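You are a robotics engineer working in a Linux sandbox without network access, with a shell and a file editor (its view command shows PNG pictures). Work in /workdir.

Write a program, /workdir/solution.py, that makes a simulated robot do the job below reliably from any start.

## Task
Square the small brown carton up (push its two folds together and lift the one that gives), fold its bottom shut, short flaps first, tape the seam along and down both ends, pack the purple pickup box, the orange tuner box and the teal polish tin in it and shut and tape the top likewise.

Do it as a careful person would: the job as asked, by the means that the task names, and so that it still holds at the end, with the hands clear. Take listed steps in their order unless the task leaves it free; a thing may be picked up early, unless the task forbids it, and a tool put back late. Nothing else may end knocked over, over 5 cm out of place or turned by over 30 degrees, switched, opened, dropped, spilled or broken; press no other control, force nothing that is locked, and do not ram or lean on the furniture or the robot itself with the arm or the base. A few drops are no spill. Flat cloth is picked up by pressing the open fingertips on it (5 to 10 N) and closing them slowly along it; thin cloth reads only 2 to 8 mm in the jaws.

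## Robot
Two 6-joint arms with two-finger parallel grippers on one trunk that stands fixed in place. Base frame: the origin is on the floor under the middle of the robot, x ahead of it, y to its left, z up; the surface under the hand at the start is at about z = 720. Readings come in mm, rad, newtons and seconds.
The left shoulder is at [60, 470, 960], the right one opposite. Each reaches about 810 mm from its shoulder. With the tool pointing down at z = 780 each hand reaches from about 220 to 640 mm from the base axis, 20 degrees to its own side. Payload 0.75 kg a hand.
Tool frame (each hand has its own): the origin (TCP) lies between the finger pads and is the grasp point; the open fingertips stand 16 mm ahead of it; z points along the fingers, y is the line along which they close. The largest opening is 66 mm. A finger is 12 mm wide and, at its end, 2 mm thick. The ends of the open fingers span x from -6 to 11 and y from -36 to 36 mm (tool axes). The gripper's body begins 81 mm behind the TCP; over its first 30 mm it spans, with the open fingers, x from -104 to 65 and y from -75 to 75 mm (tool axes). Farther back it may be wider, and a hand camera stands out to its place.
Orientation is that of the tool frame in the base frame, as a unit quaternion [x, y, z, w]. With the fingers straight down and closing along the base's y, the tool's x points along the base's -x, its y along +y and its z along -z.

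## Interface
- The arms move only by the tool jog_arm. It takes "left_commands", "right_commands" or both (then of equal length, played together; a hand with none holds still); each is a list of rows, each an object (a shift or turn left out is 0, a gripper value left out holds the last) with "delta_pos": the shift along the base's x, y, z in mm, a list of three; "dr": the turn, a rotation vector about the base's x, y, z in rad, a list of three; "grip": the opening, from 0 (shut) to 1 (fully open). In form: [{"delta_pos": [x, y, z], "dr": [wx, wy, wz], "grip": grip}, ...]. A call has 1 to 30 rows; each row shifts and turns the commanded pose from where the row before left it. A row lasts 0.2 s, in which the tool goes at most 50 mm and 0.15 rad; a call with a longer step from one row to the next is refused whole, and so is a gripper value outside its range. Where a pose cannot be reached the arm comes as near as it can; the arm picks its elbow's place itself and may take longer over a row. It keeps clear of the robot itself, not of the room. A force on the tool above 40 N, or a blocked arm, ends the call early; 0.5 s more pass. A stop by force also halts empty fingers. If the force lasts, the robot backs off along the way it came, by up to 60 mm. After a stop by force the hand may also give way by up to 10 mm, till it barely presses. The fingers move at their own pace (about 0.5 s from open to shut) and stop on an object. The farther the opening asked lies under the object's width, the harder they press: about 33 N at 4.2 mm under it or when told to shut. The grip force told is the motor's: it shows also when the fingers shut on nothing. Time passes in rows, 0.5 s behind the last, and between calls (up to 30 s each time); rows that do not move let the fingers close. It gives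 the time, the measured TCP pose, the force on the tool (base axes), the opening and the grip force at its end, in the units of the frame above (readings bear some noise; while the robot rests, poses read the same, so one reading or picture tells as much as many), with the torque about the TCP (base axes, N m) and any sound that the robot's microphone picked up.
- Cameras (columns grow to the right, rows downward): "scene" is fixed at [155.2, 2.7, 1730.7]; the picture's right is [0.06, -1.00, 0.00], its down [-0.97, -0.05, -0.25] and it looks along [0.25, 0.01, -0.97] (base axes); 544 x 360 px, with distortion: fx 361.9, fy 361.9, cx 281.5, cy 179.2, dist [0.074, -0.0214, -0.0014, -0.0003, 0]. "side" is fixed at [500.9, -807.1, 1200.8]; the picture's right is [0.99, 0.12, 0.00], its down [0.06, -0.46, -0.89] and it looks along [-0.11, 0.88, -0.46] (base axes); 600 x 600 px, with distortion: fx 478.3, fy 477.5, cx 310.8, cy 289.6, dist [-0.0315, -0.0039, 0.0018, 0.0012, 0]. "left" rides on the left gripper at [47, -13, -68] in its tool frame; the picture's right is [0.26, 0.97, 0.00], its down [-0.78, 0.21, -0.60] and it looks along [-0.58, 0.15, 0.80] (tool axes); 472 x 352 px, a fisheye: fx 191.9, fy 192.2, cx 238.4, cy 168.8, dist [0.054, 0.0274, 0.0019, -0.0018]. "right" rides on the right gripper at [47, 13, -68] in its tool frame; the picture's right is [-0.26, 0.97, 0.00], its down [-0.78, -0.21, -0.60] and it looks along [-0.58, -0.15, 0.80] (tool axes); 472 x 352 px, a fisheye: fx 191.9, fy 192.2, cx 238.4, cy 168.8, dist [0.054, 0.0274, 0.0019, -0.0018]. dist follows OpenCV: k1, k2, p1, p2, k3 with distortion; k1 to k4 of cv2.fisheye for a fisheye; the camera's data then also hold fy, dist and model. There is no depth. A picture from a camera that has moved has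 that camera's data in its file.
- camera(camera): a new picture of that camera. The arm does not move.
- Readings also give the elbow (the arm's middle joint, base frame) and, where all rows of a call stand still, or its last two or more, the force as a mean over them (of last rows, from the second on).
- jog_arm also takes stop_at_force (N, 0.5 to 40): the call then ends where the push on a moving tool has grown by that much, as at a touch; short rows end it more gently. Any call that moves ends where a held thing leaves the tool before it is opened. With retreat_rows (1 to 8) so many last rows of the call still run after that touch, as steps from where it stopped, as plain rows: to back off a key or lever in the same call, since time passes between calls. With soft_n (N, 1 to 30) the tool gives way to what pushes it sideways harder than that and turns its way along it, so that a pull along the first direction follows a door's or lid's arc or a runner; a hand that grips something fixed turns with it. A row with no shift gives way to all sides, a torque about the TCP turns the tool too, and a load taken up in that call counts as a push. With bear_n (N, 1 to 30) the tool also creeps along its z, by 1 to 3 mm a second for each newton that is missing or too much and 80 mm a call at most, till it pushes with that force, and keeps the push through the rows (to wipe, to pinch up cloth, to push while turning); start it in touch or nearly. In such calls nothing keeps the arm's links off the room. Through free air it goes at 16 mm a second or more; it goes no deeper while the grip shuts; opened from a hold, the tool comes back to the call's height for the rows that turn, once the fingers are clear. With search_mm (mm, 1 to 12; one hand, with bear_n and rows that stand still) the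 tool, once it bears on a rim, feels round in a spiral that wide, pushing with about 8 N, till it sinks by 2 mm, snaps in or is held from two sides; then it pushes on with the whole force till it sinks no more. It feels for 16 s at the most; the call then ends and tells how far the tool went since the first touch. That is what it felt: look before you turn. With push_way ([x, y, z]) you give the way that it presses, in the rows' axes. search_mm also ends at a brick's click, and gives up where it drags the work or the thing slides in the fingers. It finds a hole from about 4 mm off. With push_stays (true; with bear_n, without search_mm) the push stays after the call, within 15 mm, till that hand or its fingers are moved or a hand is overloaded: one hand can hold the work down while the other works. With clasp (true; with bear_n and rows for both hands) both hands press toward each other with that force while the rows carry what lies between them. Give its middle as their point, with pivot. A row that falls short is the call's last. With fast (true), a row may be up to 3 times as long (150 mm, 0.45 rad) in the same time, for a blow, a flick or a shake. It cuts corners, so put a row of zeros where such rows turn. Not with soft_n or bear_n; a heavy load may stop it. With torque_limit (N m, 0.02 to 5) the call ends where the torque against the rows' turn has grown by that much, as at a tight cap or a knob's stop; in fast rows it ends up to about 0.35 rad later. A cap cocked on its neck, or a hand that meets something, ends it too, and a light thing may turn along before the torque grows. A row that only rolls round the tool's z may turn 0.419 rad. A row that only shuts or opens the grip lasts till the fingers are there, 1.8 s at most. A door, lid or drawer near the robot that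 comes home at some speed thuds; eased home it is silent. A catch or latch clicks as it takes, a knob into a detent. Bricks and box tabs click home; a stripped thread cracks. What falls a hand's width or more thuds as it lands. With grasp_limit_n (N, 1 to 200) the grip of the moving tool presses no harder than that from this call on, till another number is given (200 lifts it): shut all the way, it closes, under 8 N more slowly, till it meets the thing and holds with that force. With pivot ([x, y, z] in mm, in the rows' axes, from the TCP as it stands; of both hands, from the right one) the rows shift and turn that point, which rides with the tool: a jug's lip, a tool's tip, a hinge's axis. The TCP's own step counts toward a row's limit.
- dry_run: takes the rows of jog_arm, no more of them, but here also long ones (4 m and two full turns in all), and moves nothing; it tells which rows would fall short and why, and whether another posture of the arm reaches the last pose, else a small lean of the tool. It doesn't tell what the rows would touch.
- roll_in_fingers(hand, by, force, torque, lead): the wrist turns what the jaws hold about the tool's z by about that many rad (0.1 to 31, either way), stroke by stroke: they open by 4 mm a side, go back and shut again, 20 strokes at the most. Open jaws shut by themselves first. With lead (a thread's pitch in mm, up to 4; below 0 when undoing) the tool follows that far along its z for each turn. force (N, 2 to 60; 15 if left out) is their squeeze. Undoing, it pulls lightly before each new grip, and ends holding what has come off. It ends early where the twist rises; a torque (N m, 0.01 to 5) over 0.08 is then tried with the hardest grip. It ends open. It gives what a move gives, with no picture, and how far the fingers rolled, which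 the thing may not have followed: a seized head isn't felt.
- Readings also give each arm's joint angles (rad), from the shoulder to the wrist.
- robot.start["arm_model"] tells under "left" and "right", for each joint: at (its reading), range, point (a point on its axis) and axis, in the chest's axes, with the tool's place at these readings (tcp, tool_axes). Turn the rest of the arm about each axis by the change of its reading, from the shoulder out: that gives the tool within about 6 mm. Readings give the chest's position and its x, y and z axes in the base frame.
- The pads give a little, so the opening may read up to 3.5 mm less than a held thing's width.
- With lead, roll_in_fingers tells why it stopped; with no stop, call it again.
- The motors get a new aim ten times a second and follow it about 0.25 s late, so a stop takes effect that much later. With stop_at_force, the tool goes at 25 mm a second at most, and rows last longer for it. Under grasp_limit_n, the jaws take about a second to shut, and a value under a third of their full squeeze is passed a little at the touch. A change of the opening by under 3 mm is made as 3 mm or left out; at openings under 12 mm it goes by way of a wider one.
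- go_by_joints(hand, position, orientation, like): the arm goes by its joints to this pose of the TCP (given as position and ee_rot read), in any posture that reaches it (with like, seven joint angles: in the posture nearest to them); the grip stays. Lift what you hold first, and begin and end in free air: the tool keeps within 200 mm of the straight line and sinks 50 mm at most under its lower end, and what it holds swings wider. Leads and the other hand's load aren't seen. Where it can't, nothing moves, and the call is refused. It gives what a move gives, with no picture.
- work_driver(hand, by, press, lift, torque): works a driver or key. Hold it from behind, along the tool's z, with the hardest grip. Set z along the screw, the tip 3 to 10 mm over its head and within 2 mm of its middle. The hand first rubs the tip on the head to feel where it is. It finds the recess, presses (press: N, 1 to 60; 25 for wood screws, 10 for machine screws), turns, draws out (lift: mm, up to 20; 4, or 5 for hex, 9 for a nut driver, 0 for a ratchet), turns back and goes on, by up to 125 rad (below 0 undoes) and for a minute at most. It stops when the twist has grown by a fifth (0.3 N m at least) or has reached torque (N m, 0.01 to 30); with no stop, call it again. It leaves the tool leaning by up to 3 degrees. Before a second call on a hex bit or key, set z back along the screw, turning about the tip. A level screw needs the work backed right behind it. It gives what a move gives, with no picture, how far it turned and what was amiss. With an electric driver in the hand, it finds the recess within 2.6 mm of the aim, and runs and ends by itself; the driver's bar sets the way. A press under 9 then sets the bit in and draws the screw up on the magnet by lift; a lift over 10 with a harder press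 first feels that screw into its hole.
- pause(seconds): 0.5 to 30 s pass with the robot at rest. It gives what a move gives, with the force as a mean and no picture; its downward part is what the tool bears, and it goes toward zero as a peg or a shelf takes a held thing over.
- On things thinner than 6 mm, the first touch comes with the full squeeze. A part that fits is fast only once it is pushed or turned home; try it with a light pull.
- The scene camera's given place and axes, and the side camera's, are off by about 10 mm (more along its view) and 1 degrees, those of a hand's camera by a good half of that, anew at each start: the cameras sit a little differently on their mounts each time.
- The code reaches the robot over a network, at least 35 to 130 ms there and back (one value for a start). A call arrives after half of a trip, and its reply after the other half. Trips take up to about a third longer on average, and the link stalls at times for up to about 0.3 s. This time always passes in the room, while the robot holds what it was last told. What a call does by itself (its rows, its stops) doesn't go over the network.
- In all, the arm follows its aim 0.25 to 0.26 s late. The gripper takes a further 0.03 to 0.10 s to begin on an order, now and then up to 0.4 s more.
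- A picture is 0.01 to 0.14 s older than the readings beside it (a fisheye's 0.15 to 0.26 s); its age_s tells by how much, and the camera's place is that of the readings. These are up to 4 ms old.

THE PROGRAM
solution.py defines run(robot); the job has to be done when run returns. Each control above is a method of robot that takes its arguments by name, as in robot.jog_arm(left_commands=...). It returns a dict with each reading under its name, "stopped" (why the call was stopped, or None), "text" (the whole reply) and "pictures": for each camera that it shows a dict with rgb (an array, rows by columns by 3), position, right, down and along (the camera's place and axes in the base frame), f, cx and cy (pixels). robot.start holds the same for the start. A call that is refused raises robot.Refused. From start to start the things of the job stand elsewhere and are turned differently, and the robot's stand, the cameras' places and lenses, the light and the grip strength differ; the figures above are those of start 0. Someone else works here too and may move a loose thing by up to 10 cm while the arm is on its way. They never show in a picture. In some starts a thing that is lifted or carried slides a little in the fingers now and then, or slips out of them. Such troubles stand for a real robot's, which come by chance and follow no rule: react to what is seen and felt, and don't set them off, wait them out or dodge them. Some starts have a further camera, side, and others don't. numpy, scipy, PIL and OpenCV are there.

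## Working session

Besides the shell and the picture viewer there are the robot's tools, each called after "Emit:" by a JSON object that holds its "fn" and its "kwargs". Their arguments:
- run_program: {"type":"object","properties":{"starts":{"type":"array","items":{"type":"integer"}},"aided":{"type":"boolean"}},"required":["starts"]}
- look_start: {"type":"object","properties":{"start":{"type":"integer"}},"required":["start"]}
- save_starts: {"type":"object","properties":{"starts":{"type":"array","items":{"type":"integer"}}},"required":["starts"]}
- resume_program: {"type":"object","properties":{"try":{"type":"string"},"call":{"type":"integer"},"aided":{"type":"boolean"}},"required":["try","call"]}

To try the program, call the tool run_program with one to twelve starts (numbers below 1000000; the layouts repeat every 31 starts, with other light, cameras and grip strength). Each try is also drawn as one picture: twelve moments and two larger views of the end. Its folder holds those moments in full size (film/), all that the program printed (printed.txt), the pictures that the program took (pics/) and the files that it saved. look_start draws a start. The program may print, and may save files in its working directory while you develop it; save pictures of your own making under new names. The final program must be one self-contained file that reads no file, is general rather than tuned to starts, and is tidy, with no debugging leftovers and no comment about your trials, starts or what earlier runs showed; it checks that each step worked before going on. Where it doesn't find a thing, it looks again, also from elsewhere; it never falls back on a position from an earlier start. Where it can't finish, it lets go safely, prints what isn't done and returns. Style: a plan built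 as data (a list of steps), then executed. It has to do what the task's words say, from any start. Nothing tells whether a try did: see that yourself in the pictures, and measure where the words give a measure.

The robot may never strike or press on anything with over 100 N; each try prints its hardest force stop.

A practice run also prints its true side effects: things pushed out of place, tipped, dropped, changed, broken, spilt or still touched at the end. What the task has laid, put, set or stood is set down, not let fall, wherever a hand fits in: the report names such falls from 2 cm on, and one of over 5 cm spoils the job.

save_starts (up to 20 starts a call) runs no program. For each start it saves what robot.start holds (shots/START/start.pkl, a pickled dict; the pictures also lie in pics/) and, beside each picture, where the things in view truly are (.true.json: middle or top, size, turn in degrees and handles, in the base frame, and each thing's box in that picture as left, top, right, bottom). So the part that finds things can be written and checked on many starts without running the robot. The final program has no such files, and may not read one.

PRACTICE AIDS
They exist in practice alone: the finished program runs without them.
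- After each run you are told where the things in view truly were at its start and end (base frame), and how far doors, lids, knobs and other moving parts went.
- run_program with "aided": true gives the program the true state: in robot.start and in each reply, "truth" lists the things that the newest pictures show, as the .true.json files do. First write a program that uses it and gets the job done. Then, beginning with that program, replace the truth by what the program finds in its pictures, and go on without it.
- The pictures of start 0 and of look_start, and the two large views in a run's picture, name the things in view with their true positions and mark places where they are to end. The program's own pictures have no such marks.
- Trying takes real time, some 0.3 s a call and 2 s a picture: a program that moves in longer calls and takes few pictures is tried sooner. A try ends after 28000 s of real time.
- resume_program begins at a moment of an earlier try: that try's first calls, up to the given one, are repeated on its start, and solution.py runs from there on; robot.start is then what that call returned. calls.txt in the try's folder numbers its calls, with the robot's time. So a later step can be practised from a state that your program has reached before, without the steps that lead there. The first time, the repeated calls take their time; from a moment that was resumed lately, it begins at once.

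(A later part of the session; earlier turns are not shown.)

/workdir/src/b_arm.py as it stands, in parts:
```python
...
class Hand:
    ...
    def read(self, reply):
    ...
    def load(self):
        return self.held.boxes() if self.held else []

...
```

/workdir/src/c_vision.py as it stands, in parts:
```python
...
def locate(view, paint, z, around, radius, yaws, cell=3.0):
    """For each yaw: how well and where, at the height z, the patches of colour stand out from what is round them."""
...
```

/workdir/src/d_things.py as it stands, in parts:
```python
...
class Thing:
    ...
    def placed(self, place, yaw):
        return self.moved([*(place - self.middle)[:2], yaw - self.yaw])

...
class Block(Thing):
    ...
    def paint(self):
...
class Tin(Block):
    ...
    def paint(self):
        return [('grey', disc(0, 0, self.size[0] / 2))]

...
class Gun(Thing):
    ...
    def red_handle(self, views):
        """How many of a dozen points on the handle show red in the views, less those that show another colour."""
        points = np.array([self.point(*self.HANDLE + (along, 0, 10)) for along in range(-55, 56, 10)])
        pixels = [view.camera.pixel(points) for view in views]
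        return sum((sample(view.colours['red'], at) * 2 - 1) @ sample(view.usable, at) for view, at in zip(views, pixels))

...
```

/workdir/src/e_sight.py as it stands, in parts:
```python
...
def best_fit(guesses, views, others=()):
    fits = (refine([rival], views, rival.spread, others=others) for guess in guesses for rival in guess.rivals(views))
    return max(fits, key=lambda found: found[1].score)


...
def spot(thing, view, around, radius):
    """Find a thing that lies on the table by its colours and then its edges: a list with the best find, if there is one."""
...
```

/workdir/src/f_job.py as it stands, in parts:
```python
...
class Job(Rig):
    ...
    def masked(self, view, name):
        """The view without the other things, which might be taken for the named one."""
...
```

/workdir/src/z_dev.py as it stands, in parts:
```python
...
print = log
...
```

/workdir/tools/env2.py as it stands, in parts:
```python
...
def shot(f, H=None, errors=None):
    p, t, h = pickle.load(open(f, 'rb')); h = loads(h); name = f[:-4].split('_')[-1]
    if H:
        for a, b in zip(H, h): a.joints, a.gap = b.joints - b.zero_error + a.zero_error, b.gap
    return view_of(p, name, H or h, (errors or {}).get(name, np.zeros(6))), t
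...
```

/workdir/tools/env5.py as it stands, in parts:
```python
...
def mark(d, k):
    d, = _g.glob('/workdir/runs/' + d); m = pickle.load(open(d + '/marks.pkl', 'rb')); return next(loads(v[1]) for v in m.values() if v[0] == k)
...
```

```bash
cd /workdir && cat src/e_sight.py; cat tools/raw.py; cat tools/env5.py
```

```text
# ---------------------------------------------------------------------------------------------------------------------
# Looking: pictures, finding things in them, and the calibration of cameras and joints
# ---------------------------------------------------------------------------------------------------------------------
def mounted(view, zero_error, mount_error):
    """Where a hand's camera truly was, given the errors of the joints' zeros and of its mount."""
    told, true = view.hand.pose(view.told), view.hand.pose(view.told + zero_error)
    camera = view.given.moved(np.r_[told.R @ mount_error[:3], told.R @ mount_error[3:]])
    return camera.moved(np.r_[true.p - told.p, turn_between(told.R, true.R)], told.p)


def view_of(picture, name, hands, error):
    view = View(picture)
    view.name, view.hand = name, next((hand for hand in hands if hand.name == name), None)
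    if view.hand:
        view.told = view.hand.joints - view.hand.zero_error
        view.camera = mounted(view, view.hand.zero_error, view.hand.mount_error)
    else:
        view.camera = view.given.moved(error)
    for hand in hands:
        elbow, wrist, tcp, forearm, _, tool = hand.links(hand.joints)
        parts = gripper_parts(hand.gap, hand.side)
        for part in parts[:3] if hand is view.hand else parts:
            view.leave_out(tcp + part @ tool.T, 7 if hand is view.hand else 2)
        if hand is not view.hand:
            cube = CORNERS @ forearm.T * 36
            for a, b in ((hand.shoulder, elbow), (elbow, wrist), (wrist, tcp - tool[:, 2] * 150)):
                view.leave_out(np.concatenate([a + cube, b + cube]), 2)
    return view


def refine(things, views, spread=(12, 12, 4), blurs=(4, 3, 2, 1.5, 1, 0.8, 0.7), others=()):
    """The things moved onto their edges in the views, and how well they match there. Others may hide them."""
    count = len(spread) * len(things)
    screens = [box.corners()[BOX_FACES] for other in others for box in other.boxes()]

    def moved(values):
        return [thing.moved(by) for thing, by in zip(things, values[:count].reshape(len(things), -1))]

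    def model(values):
        shown, result = moved(values), []
        for view, by in zip(views, values[count:].reshape(-1, 6)):
            outline = outline_of(shown, view.camera.place)
            result.append((view, view.camera.moved(by), Outline(outline.edges, np.concatenate([outline.faces, *screens]))))
        return result

    wobbles = [vec(2, 2, 2, 0.4, 0.4, 0.4) * (view.name != 'scene' and len(views) > 1) for view in views]
    spreads = np.concatenate([np.tile(spread, len(things)), *wobbles])
    result = fit(model, np.zeros(len(spreads)), spreads, blurs)
    return moved(result.values), result


def best_fit(guesses, views, others=()):
    fits = (refine([rival], views, rival.spread, others=others) for guess in guesses for rival in guess.rivals(views))
    return max(fits, key=lambda found: found[1].score)


def fit_close(thing, view):
    """A box or the tin as a hand sees it from close by, and how well its edges and colours match.

    At this range a few mm shift the picture far, so the fit starts from many places and heights."""
    def model(by):
        camera = view.camera.moved([0, 0, by[3], 0, 0, 0])
        return [(view, camera, thing.moved(by[:3]).outline(camera.place))]

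    def rated(start):
        result = fit(model, np.zeros(4), (8, 8, 3, 6), start=start)
        found = thing.moved(result.values[:3])
        top = found.middle[2] + found.size[2] / 2 - result.values[3]
        colours = locate(view, found.paint(), top, found.middle, 0, [found.yaw], 2.5)[0][0]
        return result.score + 80 * colours, found, result.match + colours

    return max(map(rated, product(range(-10, 11, 5), range(-10, 11, 5), [0], (-5, 2, 9))), key=lambda found: found[0])[1:]


def sweep(thing, views, radius, yaws, count=4):
    """The few places near a thing's own that lay its outline best on edges in views from afar, with their scores."""
    dx, dy = np.meshgrid(*[np.arange(-radius, radius + 1, 3.0)] * 2)
    scores = np.zeros((len(yaws), *dx.shape))
    for view in views:
        slopes = [cv2.Sobel(view.marks, -1, *order, scale=0.2) for order in ((1, 0), (0, 1))]
        layers = []
        for angle in np.arange(0, 180, 22.5):
            size = norm(slopes[0] * cosd(angle) + slopes[1] * sind(angle)).astype(np.float32)
            size = size ** 2 / (size ** 2 + 0.07 ** 2)
            layers.append((cv2.GaussianBlur(size, (0, 0), 0.8) - cv2.GaussianBlur(size, (0, 0), 5)) * view.usable)
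        for score, yaw in zip(scores, yaws):
            outline = thing.moved([0, 0, yaw]).outline(view.camera.place)
            which, share, pixels, normals = outline.pieces(view, view.camera, 9, everywhere=True)
            points = outline.points(which, share)
            steps = [(view.camera.pixel(points + way * 40) - view.camera.pixel(points - way * 40)) / 80 for way in (X, Y)]
            for pixel, normal, a, b in zip(pixels, normals, *steps):
                layer = layers[round(azimuth(normal) / 22.5) % 8]
                score += sample(layer, pixel + dx[..., None] * a + dy[..., None] * b)
    found = []
    for _ in range(count):
        k, row, column = np.unravel_index(scores.argmax(), scores.shape)
        found.append((scores[k, row, column], thing.moved([dx[row, column], dy[row, column], yaws[k]])))
        scores[max(k - 2, 0):k + 3, max(row - 3, 0):row + 4, max(column - 3, 0):column + 4] = -np.inf
    return found


def tint_meter(views):
    """A function that counts the pixels of a gun's strongly coloured parts: those that show such a colour, and all."""
    def cover(gun):
        sums, bodies = np.zeros(2), [(body, 255) for body in gun.bodies()]
        for view, tint in zip(views, tints):
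            mask, behind = np.zeros(tint.shape[:2], np.uint8), (view.camera.place - gun.middle) @ gun.axes[:, 2] < 0
            for body, value in bodies + [(gun.middle + Gun.SIDE_PLATE @ gun.axes.T, 0)] * int(behind):
                hull = cv2.convexHull(np.round(view.camera.pixel(body).clip(-5e3, 5e3) * 16).astype(np.int32))
                cv2.fillConvexPoly(mask, hull, value, cv2.LINE_AA, 4)
            sums += mask.ravel().astype(np.float32) @ tint.reshape(-1, 2) / 255
        return sums

    tints = []
    for view in views:
        strength = view.redness + view.yellowness
        vivid = above(strength, np.percentile(strength[view.usable > 0], 80) + 0.25, 0.3)
        tints.append(np.dstack([vivid * view.usable, view.usable]).astype(np.float32))
    return cover


def tinted(gun, views):
    """The shift and turn at which the held gun best covers the strong colours in the views, and how well it does."""
    def cover(by):
        return meter(gun.moved([*by[:3], 0, *by[3:]]))

    meter = tint_meter(views)
    _, by = minimise(lambda by: 8 * norm(by / vec(8, 4, 4, 8, 2)) ** 2 + cover(by) @ (-2, 1),
                     (0, 12), (0, 8), (0, 8), (0, 5, -5, 10, -10, 15), (0, 3))
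    vivid, area = cover(by)
    return by, vivid / (area + 200)


def spot_fallen(views, around, radius):
    """The gun in whichever way it rests, found by its red handle and fitted by its strong colours, or None."""
    def fitted(gun):
        cost, by = descend(lambda by: meter(gun.moved(by)) @ (-2, 1), (0, 0, 0), (12, 12, 6))
        return cost, gun.moved(by)

    meter, guesses = tint_meter(views), []
    for view in views:
        peaks = locate(view, [('red', slab(0, 0, 105, 22))], TABLE + 38, around, radius, range(0, 180, 10), 4.0)
        score, yaw, place = max(peaks, key=lambda peak: peak[0])
        for (axes, height), about in product(Gun.RESTING, (0, 180) if score > 0.25 else ()):
            gun = Gun(Z * (TABLE + height), turn(Z, yaw + about) @ axes)
            guesses.append(gun.moved([*(place - gun.point(*Gun.HANDLE - 8 * X))[:2], 0]))
    fits = [fitted(gun) for gun in sorted(guesses, key=lambda gun: meter(gun) @ (-2, 1))[:14]]
    log('  fallen', *['%d:%s' % (c, np.r_[g.middle[:2], g.yaw, g.axes[2, 1:] * 10].round()) for c, g in sorted(fits, key=lambda f: f[0])[:5:2]])
    _, gun = min(fits, key=lambda found: found[0], default=(0, None))
    return gun if gun and gun.red_handle(views) > 5 else None


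def on_handle(gun, view):
    """The gun moved till its handle lies on the red band that the holding hand sees, and how clear the band's sides are.

    The band's width at either end tells how far that end is from the camera."""
    def redness(along, across):
        points = gun.middle + (face + along[:, None, None] * X + across[:, None] * Y) @ gun.axes.T
        return cv2.GaussianBlur(sample(red, view.camera.pixel(points)), (0, 0), 2).clip(0)

    def side(best):
        lean, column = np.unravel_index(best, sums.shape)
        return across[column] + leans[lean] * vec(-0.05, 0.05)

    red = view.rgb.astype(np.float32) @ np.float32((1, -2, 1))
    face, eye = vec(*Gun.FACE), (view.camera.place - gun.middle) @ gun.axes
    along, across, leans = np.arange(-8, -90, -1.0), np.arange(-25, 25, 0.1), np.arange(-160, 161, 2)
    band = redness(along, across)
    slope = np.gradient(band / (band.max(1, keepdims=True) + 20), axis=1)
    columns = np.arange(len(across))[:, None] + leans[:, None, None] * np.linspace(-0.5, 0.5, len(along))
    sums = sample(slope, np.stack(np.broadcast_arrays(columns, np.arange(len(along))), -1)).sum(2)
    left, right = side(sums.argmax()), side(sums.argmin())
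    middle, scale, ahead = (left + right) / 2, Gun.BREADTH / np.maximum(right - left, 5), np.arange(-23, 37, 0.25)
    end = ahead[np.gradient(redness(ahead, middle[0] + np.arange(-4, 5)).mean(1)).argmin()]
    head, tail, tip = (eye + (face + (x, middle[k], 0) - eye) * scale[k]
                       for x, k in ((along[0], 0), (along[-1], 1), (end, 0)))
    way = unit(head - tail)
    turned = gun.moved([0, 0, 0, *np.degrees(np.cross(X, way))])
    shift = gun.point(*head + way * ((tip - head) @ way)) - turned.point(*face)
    return replace(turned, middle=turned.middle + shift), min(sums.max(), -sums.min())


def slot_depth(carton, view):
    """How much darker the flat carton is where the slots between its upper flaps should be."""
    along, out = np.meshgrid(np.arange(-14, 15, 2.0), np.r_[-112:-58:4, 60:114:4])
    points = carton.at(-1, 1) + along[..., None] * carton.axes[:, 0] + out[..., None] * carton.axes[:, 2]
    pixels = view.camera.pixel(points)
    tones = sample(view.tone, pixels)[(sample(view.usable, pixels) > 0.99).all(1)]
    return np.median(tones) - tones.mean(0).min() if len(tones) else 0.0


def spot(thing, view, around, radius):
    """Find a thing that lies on the table by its colours and then its edges: a list with the best find, if there is one."""
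    top = TABLE + 8 if isinstance(thing, Carton) else thing.middle[2] + thing.size[2] / 2 * (not isinstance(thing, Tin))
    plain = len(thing.paint()) == 1
    yaws = [0] if isinstance(thing, Tin) else range(0, 180 if plain else 360, 4 if plain else 6)
    peaks = locate(view, thing.paint(), top, around, radius, yaws, 4.0 if plain and len(yaws) > 1 else 2.5)
    peaks, fits = sorted(peaks, key=lambda peak: -peak[0]), []
    needed = 0.97 if isinstance(thing, Block) and thing.colour != 'any' else 0
    for k, (score, yaw, place) in enumerate(peaks):
        if score < max(0.25, 0.8 * peaks[0][0]) or len(fits) > 3 or any(abs(wrap(yaw - peak[1])) < 20 for peak in peaks[:k]):
            continue
        guess = thing.placed(place, yaw)
        if isinstance(thing, Carton):
            guess = max(guess, guess.moved([0, 0, 180]), key=lambda carton: slot_depth(carton, view))
        (found,), result = best_fit([guess], [view])
        if result.match > max(0.3, needed - score) and (not isinstance(thing, Gun) or found.red_handle([view]) > 3):
            fits.append((score + result.match / 3, found))
    return [found for _, found in sorted(fits, key=lambda found: found[0])[-1:]]


def find_leaflet(view):
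    """A leaning wall that stands for the leaflet, set on the edge of its white face that is nearest to the robot."""
    white = cv2.morphologyEx((view.colours['white'] * view.usable > 0.7).astype(np.uint8), cv2.MORPH_CLOSE, np.ones((5, 5)))
    _, labels, stats, _ = cv2.connectedComponentsWithStats(white)
    points = view.camera.on_level(np.argwhere(labels > 0)[:, ::-1], TABLE)
    inside = (points[:, 0] > 480) & (points[:, 0] < 1100) & (np.abs(points[:, 1]) < 650)
    parts = labels[labels > 0]
    if inside.sum() < 300:
        return []
    hull = cv2.convexHull(points[inside & (parts == np.bincount(parts[inside]).argmax()), :2].astype(np.float32))[:, 0]
    hull = cv2.approxPolyDP(hull, 8, True)[:, 0]
    a, b = max(zip(hull, np.roll(hull, -1, 0)), key=lambda side: side[0][1] - side[1][1])
    axes = turn(Z, azimuth(a - b) - 90) @ turn(Y, 20)
    return [Box(at_height((a + b) / 2, TABLE) + axes @ vec(50, 0, 140), axes, vec(100, max(norm(a - b), 420) + 30, 300))]


def align(view, things):
    """How the view's camera has to be moved to see the things where they are taken to be, or None."""
    outline = outline_of(things, view.camera.place)

    def model(by):
        return [(view, view.given.moved(by), outline)]

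    spread, step = ([16] * 3 + [4] * 3, 3) if view.hand else ([14] * 3 + [1.5] * 3, 1)
    tries = np.concatenate([np.zeros((1, 3)), CORNERS, np.eye(3) * 2, np.eye(3) * -2]) * step
    rough = max((fit(model, np.zeros(6), spread, (7, 6, 5, 4, 3, 2, 1.5), np.r_[0, 0, 0, angles]) for angles in tries),
                key=lambda result: result.score)
    fine = fit(model, np.zeros(6), spread, (2, 1.5, 1, 1), rough.values)
    return fine.values if fine.match > 0.42 and fine.count > 50 else None


def bundle(things, starts, hands, blurs):
    """Fit the things, the cameras and the joints' zeros together, from how each view is taken to lie off.

    Sets the hands' errors and the views' cameras; a view that fits ill with the rest is left out."""
    wobble, first = [1.5, 1.5, 1.5, 0.3, 0.3, 0.3], 24 + 3 * len(things)

    def parts(values):
        arms = {hand: (np.radians(part[:6]), part[6:]) for hand, part in zip(hands, values[:24].reshape(2, 12))}
        moved = [thing.moved(by) for thing, by in zip(things, values[24:first].reshape(-1, 3))]
        return moved, arms, dict(zip(starts, values[first:].reshape(-1, 6)))

    def model(values):
        moved, arms, offs = parts(values)
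        outline = outline_of(moved, None)
        return [(view, (mounted(view, *arms[view.hand]) if view.hand else view.given).moved(by), outline)
                for view, by in offs.items()]

    while True:
        spread = np.concatenate([[1.5, 1.5, 1.5, 4, 1.5, 3, 4, 4, 7, 0.6, 0.6, 0.6] * 2, [30, 30, 3] * len(things),
                                 *(wobble if view.hand else [10, 10, 10, 1, 1, 1] for view in starts)])
        start = np.concatenate([*(np.r_[np.degrees(hand.zero_error), hand.mount_error] for hand in hands),
                                np.zeros(3 * len(things)), *starts.values()])
        moved, arms, offs = parts(fit(model, np.zeros(len(spread)), spread, blurs, start).values)
        odd = {view: norm(by / wobble) for view, by in offs.items() if view.hand}
        if max(odd.values(), default=0) < 4.5:
            break
        del starts[max(odd, key=odd.get)]
    for hand in hands:
        hand.zero_error, hand.mount_error = arms[hand]
    return moved, offs


def calibrate(things, views, hands):
    """Make all views agree, first on the first thing alone. Gives the things and how each view of use lay off."""
    starts = {view: align(view, things[:1]) for view in views}
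    (lead,), offs = bundle(things[:1], {v: by for v, by in starts.items() if by is not None}, hands, (1, 1.5, 1.5, 1, 1))
    before = views[0].camera
    for view in views:
        view.camera = mounted(view, view.hand.zero_error, view.hand.mount_error) if view.hand else view.given
        view.camera = view.camera.moved(offs.get(view, np.zeros(6)))
    others = [thing.placed(views[0].camera.on_level(before.pixel(thing.middle), thing.middle[2]), thing.yaw)
              for thing in things[1:]]
    others, _ = refine(others, views, blurs=(6, 5, 4, 3, 2, 1.5))
    starts = {view: offs.get(view, np.zeros(6)) for view in views if view.hand or view in offs}
    return bundle([lead, *others], starts, hands, (3, 2, 1.5, 1, 1, 0.8))
"""raw.py RUN n... : the saved pictures side by side"""
import sys, glob, pickle, numpy as np, cv2
ims = []
for n in sys.argv[2:]:
    f, = glob.glob('/workdir/runs/%s/s%04d_*.pkl' % (sys.argv[1], int(n))); p, t, _ = pickle.load(open(f, 'rb')); im = p['rgb']; ims.append(cv2.resize(im, (im.shape[1] * 400 // im.shape[0], 400)))
    for k, v in t.items():
        if 'gun' in k: print(n, k, v['centre'], v['yaw'], v['tilt'], v.get('foot_top_z'), 'seen at', v['n'])
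cv2.imwrite('/workdir/view/m.png', np.hstack(ims)[..., ::-1])
exec(open('/workdir/tools/env4.py').read())
def log(*a): print(*a)
def sh(*a): pass
rg = ri = rs = rf = sh
def mark(d, k):
    d, = _g.glob('/workdir/runs/' + d); m = pickle.load(open(d + '/marks.pkl', 'rb')); return next(loads(v[1]) for v in m.values() if v[0] == k)
def why(h, P, job, *but):
    st = in_step({h: P}, 200, 50)[h]; q, room = max((h.track(st, f) for f in (0, 1)), key=lambda r: r[1]); cl = h.clearance(q, job.obstacles('carton', *but), max(p.gap or 0 for p in P))
    k = int(np.argmax([norm(p.force) for p in st]))
    return 'room%.2f cl%d@%d/%d str%d jump%.2f q5[%d %d]' % (room, cl.min(), cl.argmin(), len(cl), norm(h.pose(q[k] + h.give(q[k], st[k])).p - h.pose(q[k]).p), np.abs(np.diff(q, axis=0)).max(), *np.degrees([q[:, 4].min(), q[:, 4].max()]))
Job.noted = lambda *a: None
```

```bash
cd /workdir && ls runs/104_start3080/ | sed -n 1,400p | tr '\n' ' ' | cut -c1-3500; cat tools/env4.py; cat src/z_dev.py
```

```text
calls.txt film film.png log.txt marks.pkl pics printed.txt s0003_scene.pkl s0004_side.pkl s0007_left.pkl s0010_left.pkl s0013_left.pkl s0016_left.pkl s0020_left.pkl s0024_left.pkl s0028_right.pkl s0031_right.pkl s0034_right.pkl s0037_right.pkl s0041_right.pkl s0045_right.pkl s0047_scene.pkl s0048_side.pkl s0050_scene.pkl s0051_side.pkl s0052_left.pkl s0054_scene.pkl s0055_side.pkl s0056_right.pkl s0060_right.pkl s0075_scene.pkl s0076_side.pkl s0077_right.pkl s0080_scene.pkl s0081_side.pkl s0096_scene.pkl s0097_side.pkl s0101_scene.pkl s0102_side.pkl s0103_left.pkl s0104_right.pkl s0128_scene.pkl s0129_side.pkl s0134_scene.pkl s0135_side.pkl s0136_right.pkl s0152_scene.pkl s0153_side.pkl s0156_scene.pkl s0157_side.pkl s0158_right.pkl s0174_scene.pkl s0175_side.pkl s0178_scene.pkl s0179_side.pkl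 s0180_right.pkl s0195_scene.pkl s0196_side.pkl s0200_scene.pkl s0201_left.pkl s0202_right.pkl s0204_scene.pkl s0205_side.pkl s0206_left.pkl s0207_right.pkl s0219_scene.pkl s0220_side.pkl s0224_scene.pkl s0225_left.pkl s0226_right.pkl s0228_scene.pkl s0229_side.pkl s0230_left.pkl s0231_right.pkl s0237_scene.pkl s0238_left.pkl s0239_right.pkl s0241_scene.pkl s0242_side.pkl s0243_left.pkl s0244_right.pkl s0266_scene.pkl s0267_side.pkl s0271_scene.pkl s0272_side.pkl s0273_left.pkl s0274_right.pkl s0285_scene.pkl s0286_side.pkl s0289_scene.pkl s0290_side.pkl s0300_scene.pkl s0301_side.pkl s0302_scene.pkl s0304_scene.pkl s0305_side.pkl s0306_right.pkl s0309_right.pkl s0324_scene.pkl s0325_side.pkl s0326_left.pkl s0335_scene.pkl s0336_side.pkl s0337_left.pkl s0339_scene.pkl s0340_left.pkl s0350_right.pkl s0371_right.pkl s0402_scene.pkl s0403_side.pkl s0404_right.pkl s0407_left.pkl s0410_left.pkl s0415_right.pkl s0418_right.pkl s0420_scene.pkl s0421_side.pkl s0422_left.pkl s0423_right.pkl s0427_scene.pkl s0428_side.pkl s0429_scene.pkl s0433_scene.pkl s0434_side.pkl s0435_left.pkl s0436_right.pkl s0441_scene.pkl s0442_side.pkl s0451_scene.pkl s0452_side.pkl s0456_scene.pkl s0457_side.pkl s0458_left.pkl s0459_right.pkl s0472_scene.pkl s0473_side.pkl s0478_scene.pkl s0479_side.pkl s0491_scene.pkl s0492_side.pkl s0494_scene.pkl s0495_side.pkl s0496_left.pkl s0498_scene.pkl s0499_side.pkl s0500_left.pkl s0503_left.pkl s0520_scene.pkl s0521_side.pkl s0522_left.pkl s0524_scene.pkl s0525_side.pkl s0526_left.pkl s0529_right.pkl s0531_scene.pkl s0532_side.pkl s0533_left.pkl s0534_right.pkl s0539_scene.pkl s0540_side.pkl s0542_scene.pkl s0543_side.pkl s0544_left.pkl s0546_scene.pkl s0547_side.pkl s0548_left.pkl s0551_left.pkl s0566_scene.pkl s0567_side.pkl s0568_left.pkl s0570_scene.pkl s0571_side.pkl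 s0572_left.pkl s0576_right.pkl s0597_scene.pkl s0598_side.pkl s0599_scene.pkl s0601_scene.pkl s0602_side.pkl s0603_left.pkl s0605_scene.pkl s0606_side.pkl s0607_left.pkl s0610_left.pkl s0626_scene.pkl s0627_side.pkl s0628_left.pkl s0630_scene.pkl s0631_side.pkl s0632_left.pkl s0635_right.pkl s0659_scene.pkl s0660_side.pkl s0661_scene.pkl s0663_scene.pkl s0664_side.pkl s0665_left.pkl s0667_scene.pkl s0668_side.pkl s0669_left.pkl s0672_left.pkl s0689_scene.pkl s0690_side.pkl s0691_left.pkl s0693_scene.pkl s0694_side.pkl s0695_left.pkl s0698_right.pkl s0715_scene.pkl s0716_side.pkl s0717_scene.pkl s0720_scene.pkl s0721_side.pkl s0732_scene.pkl s0733_side.pkl s0737_scene.pkl s0738_left.pkl s0739_right.pkl s0741_scene.pkl s0742_side.pkl s0743_left.pkl s0744_right.pkl s0755_scene.pkl s0756_side.pkl s0760_scene.pkl s0761_left.pkl s0762_right.pkl s0764_scene.pkl s0765_side.pkl
exec(open('/workdir/tools/env2.py').read())
_z = open('/workdir/src/z_dev.py').read()
exec(_z[_z.index('def true_carton'):_z.index('def true_things')]); exec(_z[_z.index('def gun_true'):_z.index('def true_gun')])
def job_of(d):
    m = pickle.load(open(d + '/marks.pkl', 'rb')); return loads(m[max(m)][1])
def shots(d, *ns):
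    job = job_of(d); V = []
    for n in ns:
        f, = _g.glob('%s/s%04d_*.pkl' % (d, n)); v, t = shot(f, None, job.errors); V.append(v); job.left, job.right = job.hands = loads(pickle.load(open(f, 'rb'))[2])
    return job, V, t
def crop(im, px, half, scale):
    x, y = (np.asarray(px) * scale).astype(int); im = cv2.copyMakeBorder(im, half, half, half, half, cv2.BORDER_CONSTANT); x = np.clip(x, 0, im.shape[1] - 2 * half); y = np.clip(y, 0, im.shape[0] - 2 * half); return im[y:y + 2 * half, x:x + 2 * half]


# ===== development harness =====
import builtins, glob, io, os, pickle, time, traceback
np.set_printoptions(precision=1, suppress=True, linewidth=200)
def log(*a):
    t = ' '.join(str(np.round(x, 1)) if isinstance(x, (float, np.floating)) else str(x) for x in a)
    t = re.sub(r'\s+', ' ', t).replace('[ ', '[').replace(' ]', ']'); t = re.sub(r'\.([\] ])', r'\1', t).replace('-0 ', '0 ').replace('-0]', '0]')
    with open('log.txt', 'a') as f: builtins.print(SPY.n, t, file=f)
print = log
class _P(pickle.Pickler):
    def persistent_id(s, o):
        if isinstance(o, Spy): return 'robot'
        if isinstance(o, type) and globals().get(o.__name__) is o: return o.__name__
class _U(pickle.Unpickler):
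    def persistent_load(s, i): return globals().get('SPY') if i == 'robot' else globals()[i]
def dumps(o): f = io.BytesIO(); _P(f).dump(o); return f.getvalue()
def loads(b): return _U(io.BytesIO(b)).load()
class Spy:
    def __init__(s, robot): s.r, s.n, s.truth, s.start, s.Refused, s.job, s.shots = robot, 0, {}, robot.start, robot.Refused, None, []; s.take(robot.start)
    def take(s, r):
        for t in r.get('truth') or []:
            k = t['name'].replace('small brown ', ''); old = s.truth.get(k)
            if old and 'centre' in t and not k.startswith(('carton', 'red')) and norm(vec(*t['centre']) - old['centre']) > 12 and not any(h.holds for h in s.job.hands): s.moved = getattr(s, 'moved', []) + [(s.n, k)]
            s.truth[k] = dict(t, n=s.n)
    def __getattr__(s, name):
        if name not in ('jog_arm', 'camera', 'pause', 'go_by_joints'): raise AttributeError(name)
        def call(**k):
            try: r = getattr(s.r, name)(**k)
            except s.Refused as e: s.n += 1; log('  REFUSED', name, str(e)[:150]); raise
            s.n += 1; s.take(r)
            extra = [l for l in r['text'].split('\n') if l and not l.startswith(('clock', 'left_', 'right_', 'chest', 'left joints', 'right joints', 'stops so far', 'stopped in'))]
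            if name != 'camera' and (extra or r['stopped'] and 'as was asked' not in r['stopped']): log('  !', (r['stopped'] or '')[:110], ' '.join(extra)[:160])
            if name == 'camera' and s.job:
                pickle.dump((r['pictures'][k['camera']], s.truth, dumps(s.job.hands)), open('s%04d_%s.pkl' % (s.n, k['camera']), 'wb'))
            return r
        return call
NAMES = {'carton': 'carton', 'board': 'order board', 'purple box': 'purple pickup box', 'orange box': 'orange tuner box', 'tin': 'teal polish tin', 'gun': 'red tape gun'}
def true_carton(T, shear=90, still=False):
    ALL = T
    T = {k[7:]: t for k, t in T.items() if k.startswith('carton ') and 'pivot' in t}
    n = max(t.get('n', 0) for t in T.values()); T = {k: t for k, t in T.items() if t.get('n', 0) == n or still}
    th = [180 - t['now'] if k == 'back wall' else t['now'] for k, t in T.items() if k.endswith('wall')]
    m = Carton(vec(0, 0, 0), np.eye(3), th[0] if th else shear, np.zeros((2, 4))); A, B = [], []; g = m.slant; o = np.cross(g, Z)
    for k, t in T.items():
        w = k.split()
        if w[1] == 'wall': p, ax = m.at(*{'right': (1, -1), 'back': (1, 1), 'left': (-1, 1)}[w[0]]), Z
        else:
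            e = 1 if w[1] == 'bottom' else -1; m.bends[(e + 1) // 2, ['front', 'right', 'back', 'left'].index(w[0])] = t['now']
            p, ax = {'front': (m.at(0, -1, e * 50.5) - Y * 1.7, -X), 'back': (m.at(0, 1, e * 50.5) + Y * 1.7, X), 'right': (m.at(1, 0, e * 47) + o * 1.7, -g), 'left': (m.at(-1, 0, e * 47) - o * 1.7, g)}[w[0]]; ax = ax * e
        A += [p - ax * 30, p + ax * 30]; B += [vec(*t['pivot']) - vec(*t['axis']) * 30, vec(*t['pivot']) + vec(*t['axis']) * 30]
    A, B = np.array(A), np.array(B)
    if np.linalg.svd(A - A.mean(0))[1][1] < 10: return true_carton(ALL, shear, True) if not still else m
    R = Rotation.align_vectors(B - B.mean(0), A - A.mean(0))[0].as_matrix()
    if abs(R[2, 2]) > 0.7 and R[:, 0] @ heading(-55) < 0: return Carton(B.mean(0) - R @ A.mean(0), R * (-1, -1, 1), m.shear, np.roll(m.bends, 2, 1))
    return Carton(B.mean(0) - R @ A.mean(0), R, m.shear, m.bends)
def true_things(t):
    out = {'carton': true_carton(t, still=True)}
    for k, o in {**goods(), 'board': Block(vec(0, 0, TABLE + 4.5), np.eye(3), vec(150, 290, 9), 'any'), 'gun': Gun(vec(0, 0, TABLE + 29), np.eye(3))}.items():
        if NAMES[k] in t: out[k] = o.placed(vec(*t[NAMES[k]]['centre']), t[NAMES[k]]['yaw'])
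    return out

def gauge(job, p=None):
    if not hasattr(job, 'shift0'):
        T = true_things(SPY.truth); ks = [k for k in ('carton', 'board') if k in T]; job.shift0 = np.mean([(job.things[k].middle - T[k].middle) * (1, 1, 0) for k in ks[:1]], 0)
    return job.shift0
def truth_of(job, name):
    if name == 'carton': t = true_carton(SPY.truth, job.carton.shear)
    else:
        T = SPY.truth[NAMES[name]]; t = job.things[name].placed(vec(*T['centre']), T['yaw']); t.middle[2] = T['centre'][2]; t.tilt = T['tilt']
    t.middle = t.middle + getattr(job, 'shift0', 0); return t
def told(c):
    tip = np.degrees(np.arccos(np.abs(c.axes[2]).max()))
    return 'C%s d%.0f%s th%.0f%s' % (c.middle.round().astype(int), c.yaw, ' tip%.0f' % tip if tip > 1.5 else '', c.shear, ''.join(' %s%s' % (n, b.round().astype(int)) for n, b in zip('TB', c.bends) if np.abs(b).max() > 2.5 and b.min() < 87))
def sh(job, tag='', *hands):
    log(tag, *['%s e%s f%s%s' % (h.name[0], (h.at.p - h.goal.p).round(), h.force.round(), ' o%.0f' % h.gap if h.gap < 65 else '') for h in hands], told(truth_of(job, 'carton')) if SPY.truth and 'carton' in job.things else '')
def rs(job, tag):
    if not SPY.truth: return
    c = truth_of(job, 'carton'); way = unit(at_height(job.carton.axes[:, 0], 0)); F = np.array([way, Z]); o = []
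    P = [c.at(a, b) for a in (-1, 1) for b in (-1, 1)]; pair = max((P[0], P[3]), (P[1], P[2]), key=lambda p: norm(p[0] - p[1]) * (1 if c.shear < 90 else -1)); pair = sorted(pair, key=lambda p: p @ way)
    for h, p in zip(job.hands, pair): o += [h.name[0], 'tip%s e%s f%s' % ((F @ (h.at.point(TIP_HIGH) - p)).round(), (F @ h.miss).round(), (F @ h.force).round())]
    log(tag, *o, 'z', np.sort([p[2] - TABLE for p in P])[:2].round(), 'near %.0f' % (pair[0][2] - TABLE), 'th%.0f' % c.shear, 'x%.0f' % (job.left.miss @ np.cross(Z, way)))
def gun_true(t, guess):
    from scipy.optimize import least_squares
    c = vec(*t['centre']); hv = vec(*t['handles'][0]) - c
    def res(r):
        R = guess @ rotation(r); u = R[:, 0]
        return np.r_[R @ vec(-93.8, -18.2, 0) - hv, np.degrees(np.arccos(np.clip(R[2, 2], -1, 1))) - t['tilt'], 2 * np.hypot(u[0], u[1]) * wrap(azimuth(u) - t['yaw']), (np.abs(R[2]) @ vec(307, 125, 58) - np.diff(t['foot_top_z'])) / 2, r / 100]
    return Gun(c, guess @ rotation(least_squares(res, np.zeros(3)).x))
def true_gun(job):
    h = job.right; g = gun_true(SPY.truth['red tape gun'], (h.held.carried(h.at) if h.held else job.things.get('gun', job.gun_home)).axes); return replace(g, middle=g.middle + job.shift0)
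def rg(job, tag):
    if not SPY.truth: return log(tag)
    h = job.right; g = true_gun(job); c = truth_of(job, 'carton'); T = -at_height(c.axes[:, 0], 0); F = np.array([T, np.cross(T, Z), Z]); r = F @ (g.point(*Gun.ROLLER) - c.middle - Z * 52.3); G = g.within(h.at)
    e = turn_between(held_gun(PITCH).axes, G.axes) @ G.axes
    log(re.sub(r'\.\d+|,', '', str(tag)), 'R%s L%.0f t%.0f y%.0f' % (r.round(), np.degrees(np.arctan2(-g.axes[:, 0] @ T, -g.axes[2, 0])), np.degrees(g.axes[2, 2]), np.degrees(g.axes[:, 2] @ T)), 'in', (G.point(*Gun.GRIP) @ G.axes).round(), e.round(), 'e%s f%s o%.0f' % ((F @ h.miss).round(), (F @ h.force).round(), h.gap), 'C%s d%.0f' % (c.middle[:2].round(), c.yaw), c.bends[c.upper_end, ::2].round() if c.bends[c.upper_end, ::2].min() < 88 else '')
def rf(job, tag):
    if not SPY.truth: return log(tag)
    t, h, g = SPY.truth['red tape gun'], job.right, job.things['gun']
    log(tag, np.r_[g.middle[:2], g.yaw, g.axes[2, 1:] * 10].round() if tag == 'found' else 'p%s e%s f%s o%.0f' % (h.at.p.round(), h.miss.round(), h.force.round(), h.gap), 'T', vec(*t['centre'], t['yaw'], t['tilt']), 'H', vec(*t['handles'][0]), '' if t['n'] >= SPY.n - 3 else 'old')
def ri(job, tag, h, name):
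    if not SPY.truth: return log(tag)
    t = SPY.truth[NAMES[name]]; c = truth_of(job, 'carton'); m = vec(*t['centre']) + job.shift0; F = turn(Z, c.yaw)
    log(tag, h.name[0], 'e%s f%s o%.0f' % (h.miss.round(), h.force.round(), h.gap), 'in', (h.at.R.T @ (m - h.at.p)).round(), 'C', ((m - c.middle) @ F).round()[:2], 'z', t['foot_top_z'], 'tilt', t['tilt'], 'dy%.0f' % wrap(t['yaw'] - azimuth(h.at.R[:, 1]) + 90, 180), 'C%s d%.0f' % (c.middle[:2].round(), c.yaw), '' if t['n'] == SPY.n else 'old')
def noted(job, name, found, result):
    if not SPY.truth or name != 'carton' and NAMES[name] not in SPY.truth: return log('  look', name, 'm%.2f n%d' % (result.match, result.count), told(found) if name == 'carton' else found.middle.round())
    if not hasattr(job, 'shift0'): return
    if name == 'gun' and job.right.held:
        t = true_gun(job); return log('  look gun m%.2f n%d' % (result.match, result.count), 'roller err', ((found.point(*Gun.ROLLER) - t.point(*Gun.ROLLER)) @ t.axes).round(), (turn_between(t.axes, found.axes) @ t.axes).round())
    t = truth_of(job, name); e = np.r_[(found.middle - t.middle)[:2], 0 if name == 'tin' else wrap(found.yaw - t.yaw, 180)]
    log('  look', name[:6], 'm%.2f n%d' % (result.match, result.count), 'err', e.round(), *(('th%.0f' % (found.shear - t.shear), '' if t.lying else (found.bends - t.bends)[t.upper_end].round(), told(t)) if name == 'carton' else ()))
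Job.noted = noted
def noted_trouble(job, e):
    log('TROUBLE', '' if isinstance(e, Trouble) else 'CRASH ' + repr(e), [(f.name, f.lineno) for f in traceback.extract_tb(e.__traceback__)[1:5]], getattr(SPY, 'moved', '')); job.views(*job.hands); sh(job, '', *job.hands)
Job.noted_trouble = noted_trouble
def run(robot):
    global SPY
    SPY = Spy(robot); job = SPY.job = Job(SPY); first = 0; marks = {}
    for f in glob.glob('/workdir/runs/%s/marks.pkl' % globals().get('RESUME', 'none')):
        for n, (k, blob, truth) in pickle.load(open(f, 'rb')).items():
            old = loads(blob)
            if abs(old.reply['clock'] - robot.start['clock']) < 3 and all(norm(h.reading.p - g.reading.p) < 1 for h, g in zip(old.hands, job.hands)) and n:
                SPY.n, first, SPY.job, SPY.truth = n, k, old, {**truth, **{k: dict(t, n=n) for k, t in SPY.truth.items()}}; marks = {m: v for m, v in pickle.load(open(f, 'rb')).items() if m <= n}; log('resumed', f, k)
    job = SPY.job
    try:
        for k, (what, do, *arguments) in list(enumerate(PLAN))[first:globals().get('LAST')]:
            job.reply = {key: v for key, v in job.reply.items() if key != 'pictures'}; marks[SPY.n] = (k, dumps(job), dict(SPY.truth)); pickle.dump(marks, open('marks.pkl', 'wb'))
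            t0 = time.process_time(); log('==', k, what, 't%d' % job.reply['clock'])
            if not globals().get('RETRY'): do(job, *arguments)
            elif not attempt(job, what, do, *arguments): raise Trouble('gave up')
            if k == 0 and SPY.truth:
                T = true_things(SPY.truth); gauge(job); log('  gauge', job.shift0, *[n[0] + str(np.r_[(t.middle - T[n].middle - job.shift0)[:2], 0 if n == 'tin' else wrap(t.yaw - T[n].yaw, 180)].round()) for n, t in job.things.items() if n in T])
        job.reply = {key: v for key, v in job.reply.items() if key != 'pictures'}; marks[SPY.n] = (k + 1, dumps(job), dict(SPY.truth)); pickle.dump(marks, open('marks.pkl', 'wb'))
        log('== end t%d cpu%d' % (job.reply['clock'], time.process_time()), getattr(SPY, 'moved', ''))
    except Exception as e:
        log('FAILED', repr(e) if isinstance(e, Trouble) else traceback.format_exc()[-500:], [(f.name, f.lineno) for f in traceback.extract_tb(e.__traceback__)[2:5]], getattr(SPY, 'moved', '')); job.views(*job.hands); sh(job, '', *job.hands)
```

```bash
cd /workdir && python3 tools/raw.py 104_start3080 402 404 407 410 && cp view/m.png view/m1.png && python3 tools/raw.py 104_start3080 415 418 304 306; cat tools/env2.py | cut -c1-260; grep -n "def red_handle" -A14 src/d_things.py
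```

```text
402 red tape gun [387.0, -446.0, 749.0] 23.0 0 [720.0, 778.0] seen at 402
404 red tape gun [387.0, -446.0, 749.0] 23.0 0 [720.0, 778.0] seen at 404
407 red tape gun [387.0, -446.0, 749.0] 23.0 0 [720.0, 778.0] seen at 404
410 red tape gun [387.0, -446.0, 749.0] 23.0 0 [720.0, 778.0] seen at 404
415 red tape gun [387.0, -446.0, 749.0] 23.0 0 [720.0, 778.0] seen at 412
418 red tape gun [387.0, -446.0, 749.0] 23.0 0 [720.0, 778.0] seen at 418
304 red tape gun [385.0, -512.0, 749.0] 23.0 0 [720.0, 778.0] seen at 304
306 red tape gun [385.0, -512.0, 749.0] 23.0 0 [720.0, 778.0] seen at 306
import glob as _g, json, pickle, os, sys, time
for _f in sorted(_g.glob('/workdir/src/[a-y]_*.py')): exec(compile(open(_f).read(), _f, 'exec'), globals())
np.set_printoptions(precision=1, suppress=True, linewidth=200)
def start(s): return pickle.load(open(f'/workdir/shots/{s}/start.pkl', 'rb'))
def truth0(s):
    t = {}
    for c in ['scene', 'side', 'left', 'right']:
        for th in json.load(open(f'/workdir/shots/{s}/pics/000_{c}.true.json'))['things']: t[th['name'].replace('small brown ', '')] = th
    return t
def draw(view, cam, outline, scale=2, im=None, colour=(0, 255, 255)):
    if im is None: im = cv2.resize(view.rgb, None, fx=scale, fy=scale, interpolation=cv2.INTER_CUBIC)
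    _, _, px, n = outline.pieces(view, cam, 5)
    for p in (px + 0.5) * scale - 0.5: cv2.circle(im, (int(p[0] * 16), int(p[1] * 16)), 14, colour, -1, cv2.LINE_AA, 4)
    return im
def sheet(ims, cols, path='/workdir/view/m.png'):
    h = max(i.shape[0] for i in ims); w = max(i.shape[1] for i in ims); o = np.zeros((h * -(-len(ims) // cols), w * cols, 3), np.uint8)
    for k, i in enumerate(ims): o[k // cols * h:k // cols * h + i.shape[0], k % cols * w:k % cols * w + i.shape[1]] = i
    cv2.imwrite(path, o[..., ::-1])
def label(im, t): im = np.ascontiguousarray(im); cv2.putText(im, str(t), (3, 13), 0, 0.45, (255, 255, 0)); return im
NAMES = {'carton': 'carton', 'board': 'order board', 'purple box': 'purple pickup box', 'orange box': 'orange tuner box', 'tin': 'teal polish tin', 'gun': 'red tape gun'}
def true_carton(T, shear=90, still=False):
    T = {k[7:]: t for k, t in T.items() if k.startswith('carton ') and 'pivot' in t}
    n = max(t.get('n', 0) for t in T.values()); T = {k: t for k, t in T.items() if t.get('n', 0) == n or still}
    th = [180 - t['now'] if k == 'back wall' else t['now'] for k, t in T.items() if k.endswith('wall')]
    m = Carton(vec(0, 0, 0), np.eye(3), th[0] if th else shear, np.zeros((2, 4))); A, B = [], []; g = m.slant; o = np.cross(g, Z)
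    for k, t in T.items():
        w = k.split()
        if w[1] == 'wall': p, ax = m.at(*{'right': (1, -1), 'back': (1, 1), 'left': (-1, 1)}[w[0]]), Z
        else:
            e = 1 if w[1] == 'bottom' else -1; m.bends[(e + 1) // 2, ['front', 'right', 'back', 'left'].index(w[0])] = t['now']
            p, ax = {'front': (m.at(0, -1, e * 50.5) - Y * 1.7, -X), 'back': (m.at(0, 1, e * 50.5) + Y * 1.7, X), 'right': (m.at(1, 0, e * 47) + o * 1.7, -g), 'left': (m.at(-1, 0, e * 47) - o * 1.7, g)}[w[0]]; ax = ax * e
        A += [p - ax * 30, p + ax * 30]; B += [vec(*t['pivot']) - vec(*t['axis']) * 30, vec(*t['pivot']) + vec(*t['axis']) * 30]
    A, B = np.array(A), np.array(B); R = Rotation.align_vectors(B - B.mean(0), A - A.mean(0))[0].as_matrix()
    return Carton(B.mean(0) - R @ A.mean(0), R, m.shear, m.bends)
def true_things(t):
    out = {'carton': true_carton(t, still=True)}
    for k, o in {**goods(), 'board': Block(vec(0, 0, TABLE + 4.5), np.eye(3), vec(150, 290, 9), 'any'), 'gun': Gun(vec(0, 0, TABLE + 29), np.eye(3))}.items():
        if NAMES[k] in t: out[k] = o.placed(vec(*t[NAMES[k]]['centre']), t[NAMES[k]]['yaw'])
    return out
import io
class _U(pickle.Unpickler):
    def persistent_load(s, i): return None if i == 'robot' else globals()[i]
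def loads(b): return _U(io.BytesIO(b)).load()
def shot(f, H=None, errors=None):
    p, t, h = pickle.load(open(f, 'rb')); h = loads(h); name = f[:-4].split('_')[-1]
    if H:
        for a, b in zip(H, h): a.joints, a.gap = b.joints - b.zero_error + a.zero_error, b.gap
    return view_of(p, name, H or h, (errors or {}).get(name, np.zeros(6))), t
SURVEYS = sorted(_g.glob('/workdir/runs/06[12]_*'))
def last_truth(d): return pickle.load(open(sorted(_g.glob(d + '/s*.pkl'))[-1], 'rb'))[1]
116:    def red_handle(self, views):
117-        """How many of a dozen points on the handle show red in the views, less those that show another colour."""
118-        points = np.array([self.point(*self.HANDLE + (along, 0, 10)) for along in range(-55, 56, 10)])
119-        pixels = [view.camera.pixel(points) for view in views]
120-        return sum((sample(view.colours['red'], at) * 2 - 1) @ sample(view.usable, at) for view, at in zip(views, pixels))
121-
122-    def rivals(self, views):
123-        best = max(sorted(range(-180, 180, 2), key=abs), key=lambda angle: self.swivelled(angle).red_handle(views))
124-        return [self.swivelled(best + angle) for angle in (0, 4, -4)]
125-
126-    def boxes(self):
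127-        return [Box(self.point(*middle), self.axes, vec(*size)) for middle, size in (
128-            (self.HANDLE, (140, 24, 36)), (self.ROLL, (110, 110, 58)), ((125, -40, 0), (60, 46, 58)))]
129-
130-    def bodies(self):
```

View /workdir/view/m1.png

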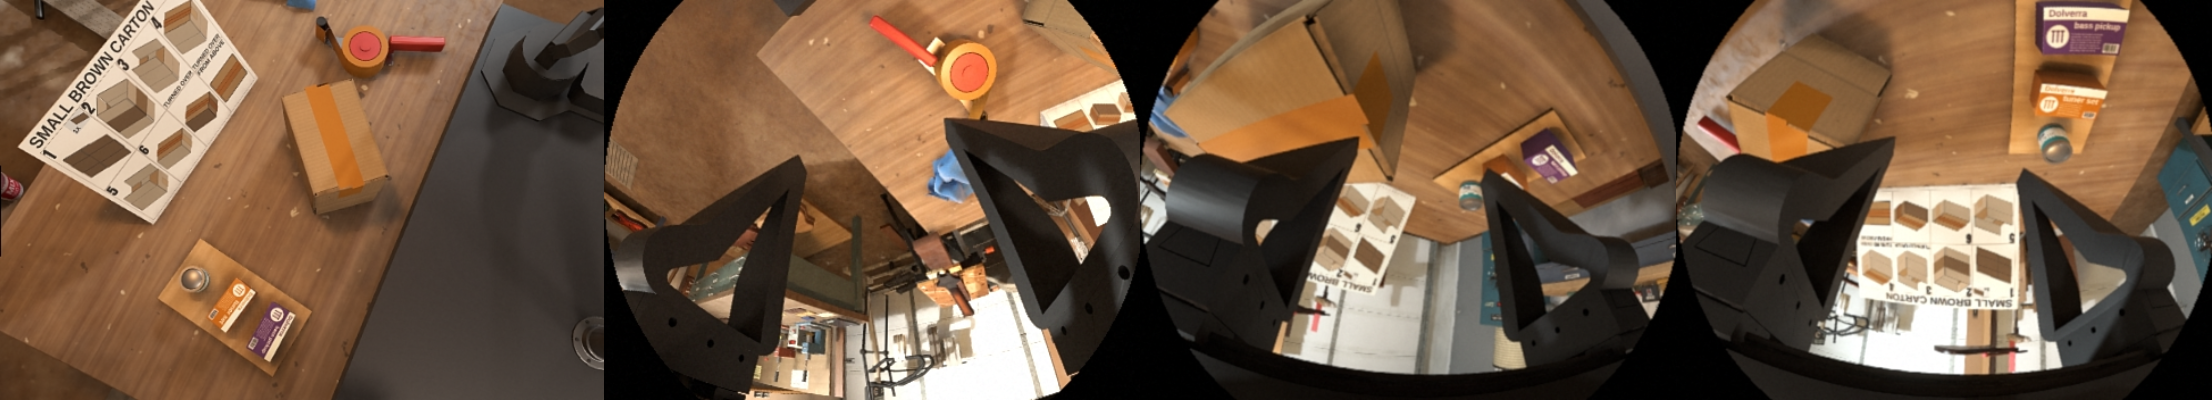

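```bash
cd /workdir && cat > /tmp/t1.py <<'EOF'
exec(open('/workdir/tools/env5.py').read())
d='/workdir/runs/104_start3080'
for f in sorted(_g.glob(d+'/s*.pkl')):
    p,t,_=pickle.load(open(f,'rb'))
    g=t.get('red tape gun')
    if g and g['n']==int(f.split('/s')[-1][:4]):
        s=(tuple(g['centre']),g['yaw'],g['tilt'])
        if s!=globals().get('last'): print(g['n'],s)
        last=s
job=mark('104_start3080',6)
print(job.things['gun'].middle, job.things['gun'].yaw, job.gun_home.middle, job.shift0)
V=[shot(_g.glob(d+'/s%04d_*.pkl'%n)[0],None,job.errors)[0] for n in (402,403,404)]
thing=job.things['gun']
for v in V:
    if v.name=='side': continue
    m=job.masked(v,'gun')
    top=thing.middle[2]+thing.size[2]/2
    peaks=sorted(locate(m,thing.paint(),top,thing.middle,170,range(0,360,6),2.5),key=lambda p:-p[0])
    print(v.name,[(round(s,2),y,p.round()) for s,y,p in peaks[:4]])
    for s,y,p in peaks[:2]:
        (f,),r=best_fit([thing.placed(p,y)],[m]); print('   ',f.middle.round(),round(f.yaw),r.match,r.count,f.red_handle([m]))
    print(spot(thing,m,thing.middle,170))
EOF
OMP_NUM_THREADS=1 python3 /tmp/t1.py; cat runs/104_start3080/printed.txt | tail -20; sed -n 80,135p src/d_things.py
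```

```text
3 ((381.0, -454.0, 749.0), 21.0, 0)
75 ((385.0, -512.0, 749.0), 23.0, 0)
324 ((561.0, -335.0, 1062.0), 142.0, 88)
335 ((539.0, -315.0, 1028.0), 138.0, 89)
339 ((538.0, -315.0, 1028.0), 138.0, 89)
350 ((531.0, -306.0, 1036.0), 132.0, 90)
371 ((230.0, 25.0, 1031.0), -50.0, 88)
402 ((387.0, -446.0, 749.0), 23.0, 0)
867 ((536.0, -358.0, 986.0), 158.0, 84)
878 ((527.0, -335.0, 956.0), 148.0, 84)
891 ((526.0, -322.0, 966.0), 116.0, 93)
913 ((253.0, 35.0, 959.0), -55.0, 88)
945 ((394.0, -443.0, 749.0), 22.0, 0)

@dataclass
class Tin(Block):
    def rivals(self, views):
        return [self.moved([x, y, 0]) for x, y in product((0, -12, 12), repeat=2)]

    def paint(self):
        return [('grey', disc(0, 0, self.size[0] / 2))]

    def outline(self, eye):
        outline = Outline.of_drum(self.middle, self.axes, self.size[0] / 2, self.size[2], eye)
        lid = [self.point(21 * cosd(angle), 21 * sind(angle), self.size[2] / 2) for angle in range(0, 361, 24)]
        outline.edges = np.concatenate([outline.edges, list(zip(lid, lid[1:]))])
        return outline


@dataclass
class Gun(Thing):
    """The tape gun. Its first axis runs from the handle to the roller, its third along the roller."""
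    size, weight = vec(307, 125, 58), 4.5
    ROLL, HANDLE, ROLLER, GRIP = vec(38.4, 8.4, 0), vec(-84, -18, 0), vec(142.5, -51, 0), vec(-46, -18, -4)
    FACE, BREADTH = (-22, -18, 13), 21.2
    SIDE_PLATE = np.array([(-38, -30, -27), (-38, 25, -27), (66, 25, -27), (150, -42, -27), (142, -55, -27)])
    RESTING = [(np.eye(3), 29), (turn(X, 180), 28), (turn(Y, -22) @ turn(X, -90), 49), (turn(Y, -7) @ turn(X, 90), 45)]

    def moved(self, by):
        """Six values shift it and turn it about the grip, in its own axes."""
        if len(by) == 3:
            return super().moved(by)
        axes = self.axes @ rotation(by[3:])
        return Gun(self.point(*self.GRIP + by[:3]) - axes @ self.GRIP, axes)

    def swivelled(self, angle):
        turned = self.moved([0, 0, angle])
        return turned.moved([*(self.point(*self.ROLL) - turned.point(*self.ROLL))[:2], 0])

    def red_handle(self, views):
        """How many of a dozen points on the handle show red in the views, less those that show another colour."""
        points = np.array([self.point(*self.HANDLE + (along, 0, 10)) for along in range(-55, 56, 10)])
        pixels = [view.camera.pixel(points) for view in views]
        return sum((sample(view.colours['red'], at) * 2 - 1) @ sample(view.usable, at) for view, at in zip(views, pixels))

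    def rivals(self, views):
        best = max(sorted(range(-180, 180, 2), key=abs), key=lambda angle: self.swivelled(angle).red_handle(views))
        return [self.swivelled(best + angle) for angle in (0, 4, -4)]

    def boxes(self):
        return [Box(self.point(*middle), self.axes, vec(*size)) for middle, size in (
            (self.HANDLE, (140, 24, 36)), (self.ROLL, (110, 110, 58)), ((125, -40, 0), (60, 46, 58)))]

    def bodies(self):
        """The corners of the convex parts that are strongly coloured: handle, roll, and the roller with the tape to it."""
        rims = np.array([heading(angle) + Z * side for angle, side in product(range(0, 360, 20), (-1, 1))])
        parts = (self.HANDLE + CORNERS * (63, 9, 15), self.ROLL + rims * (53, 53, 22.5),
                 np.concatenate([self.ROLLER + rims * (11, 11, 22.5), self.ROLL + rims[:2] * (0, 0, 22.5)]))
        return [self.middle + part @ self.axes.T for part in parts]Traceback (most recent call last):
  File "/tmp/t1.py", line 10, in <module>
    job=mark('104_start3080',6)
  File "<string>", line 6, in mark
StopIteration
```

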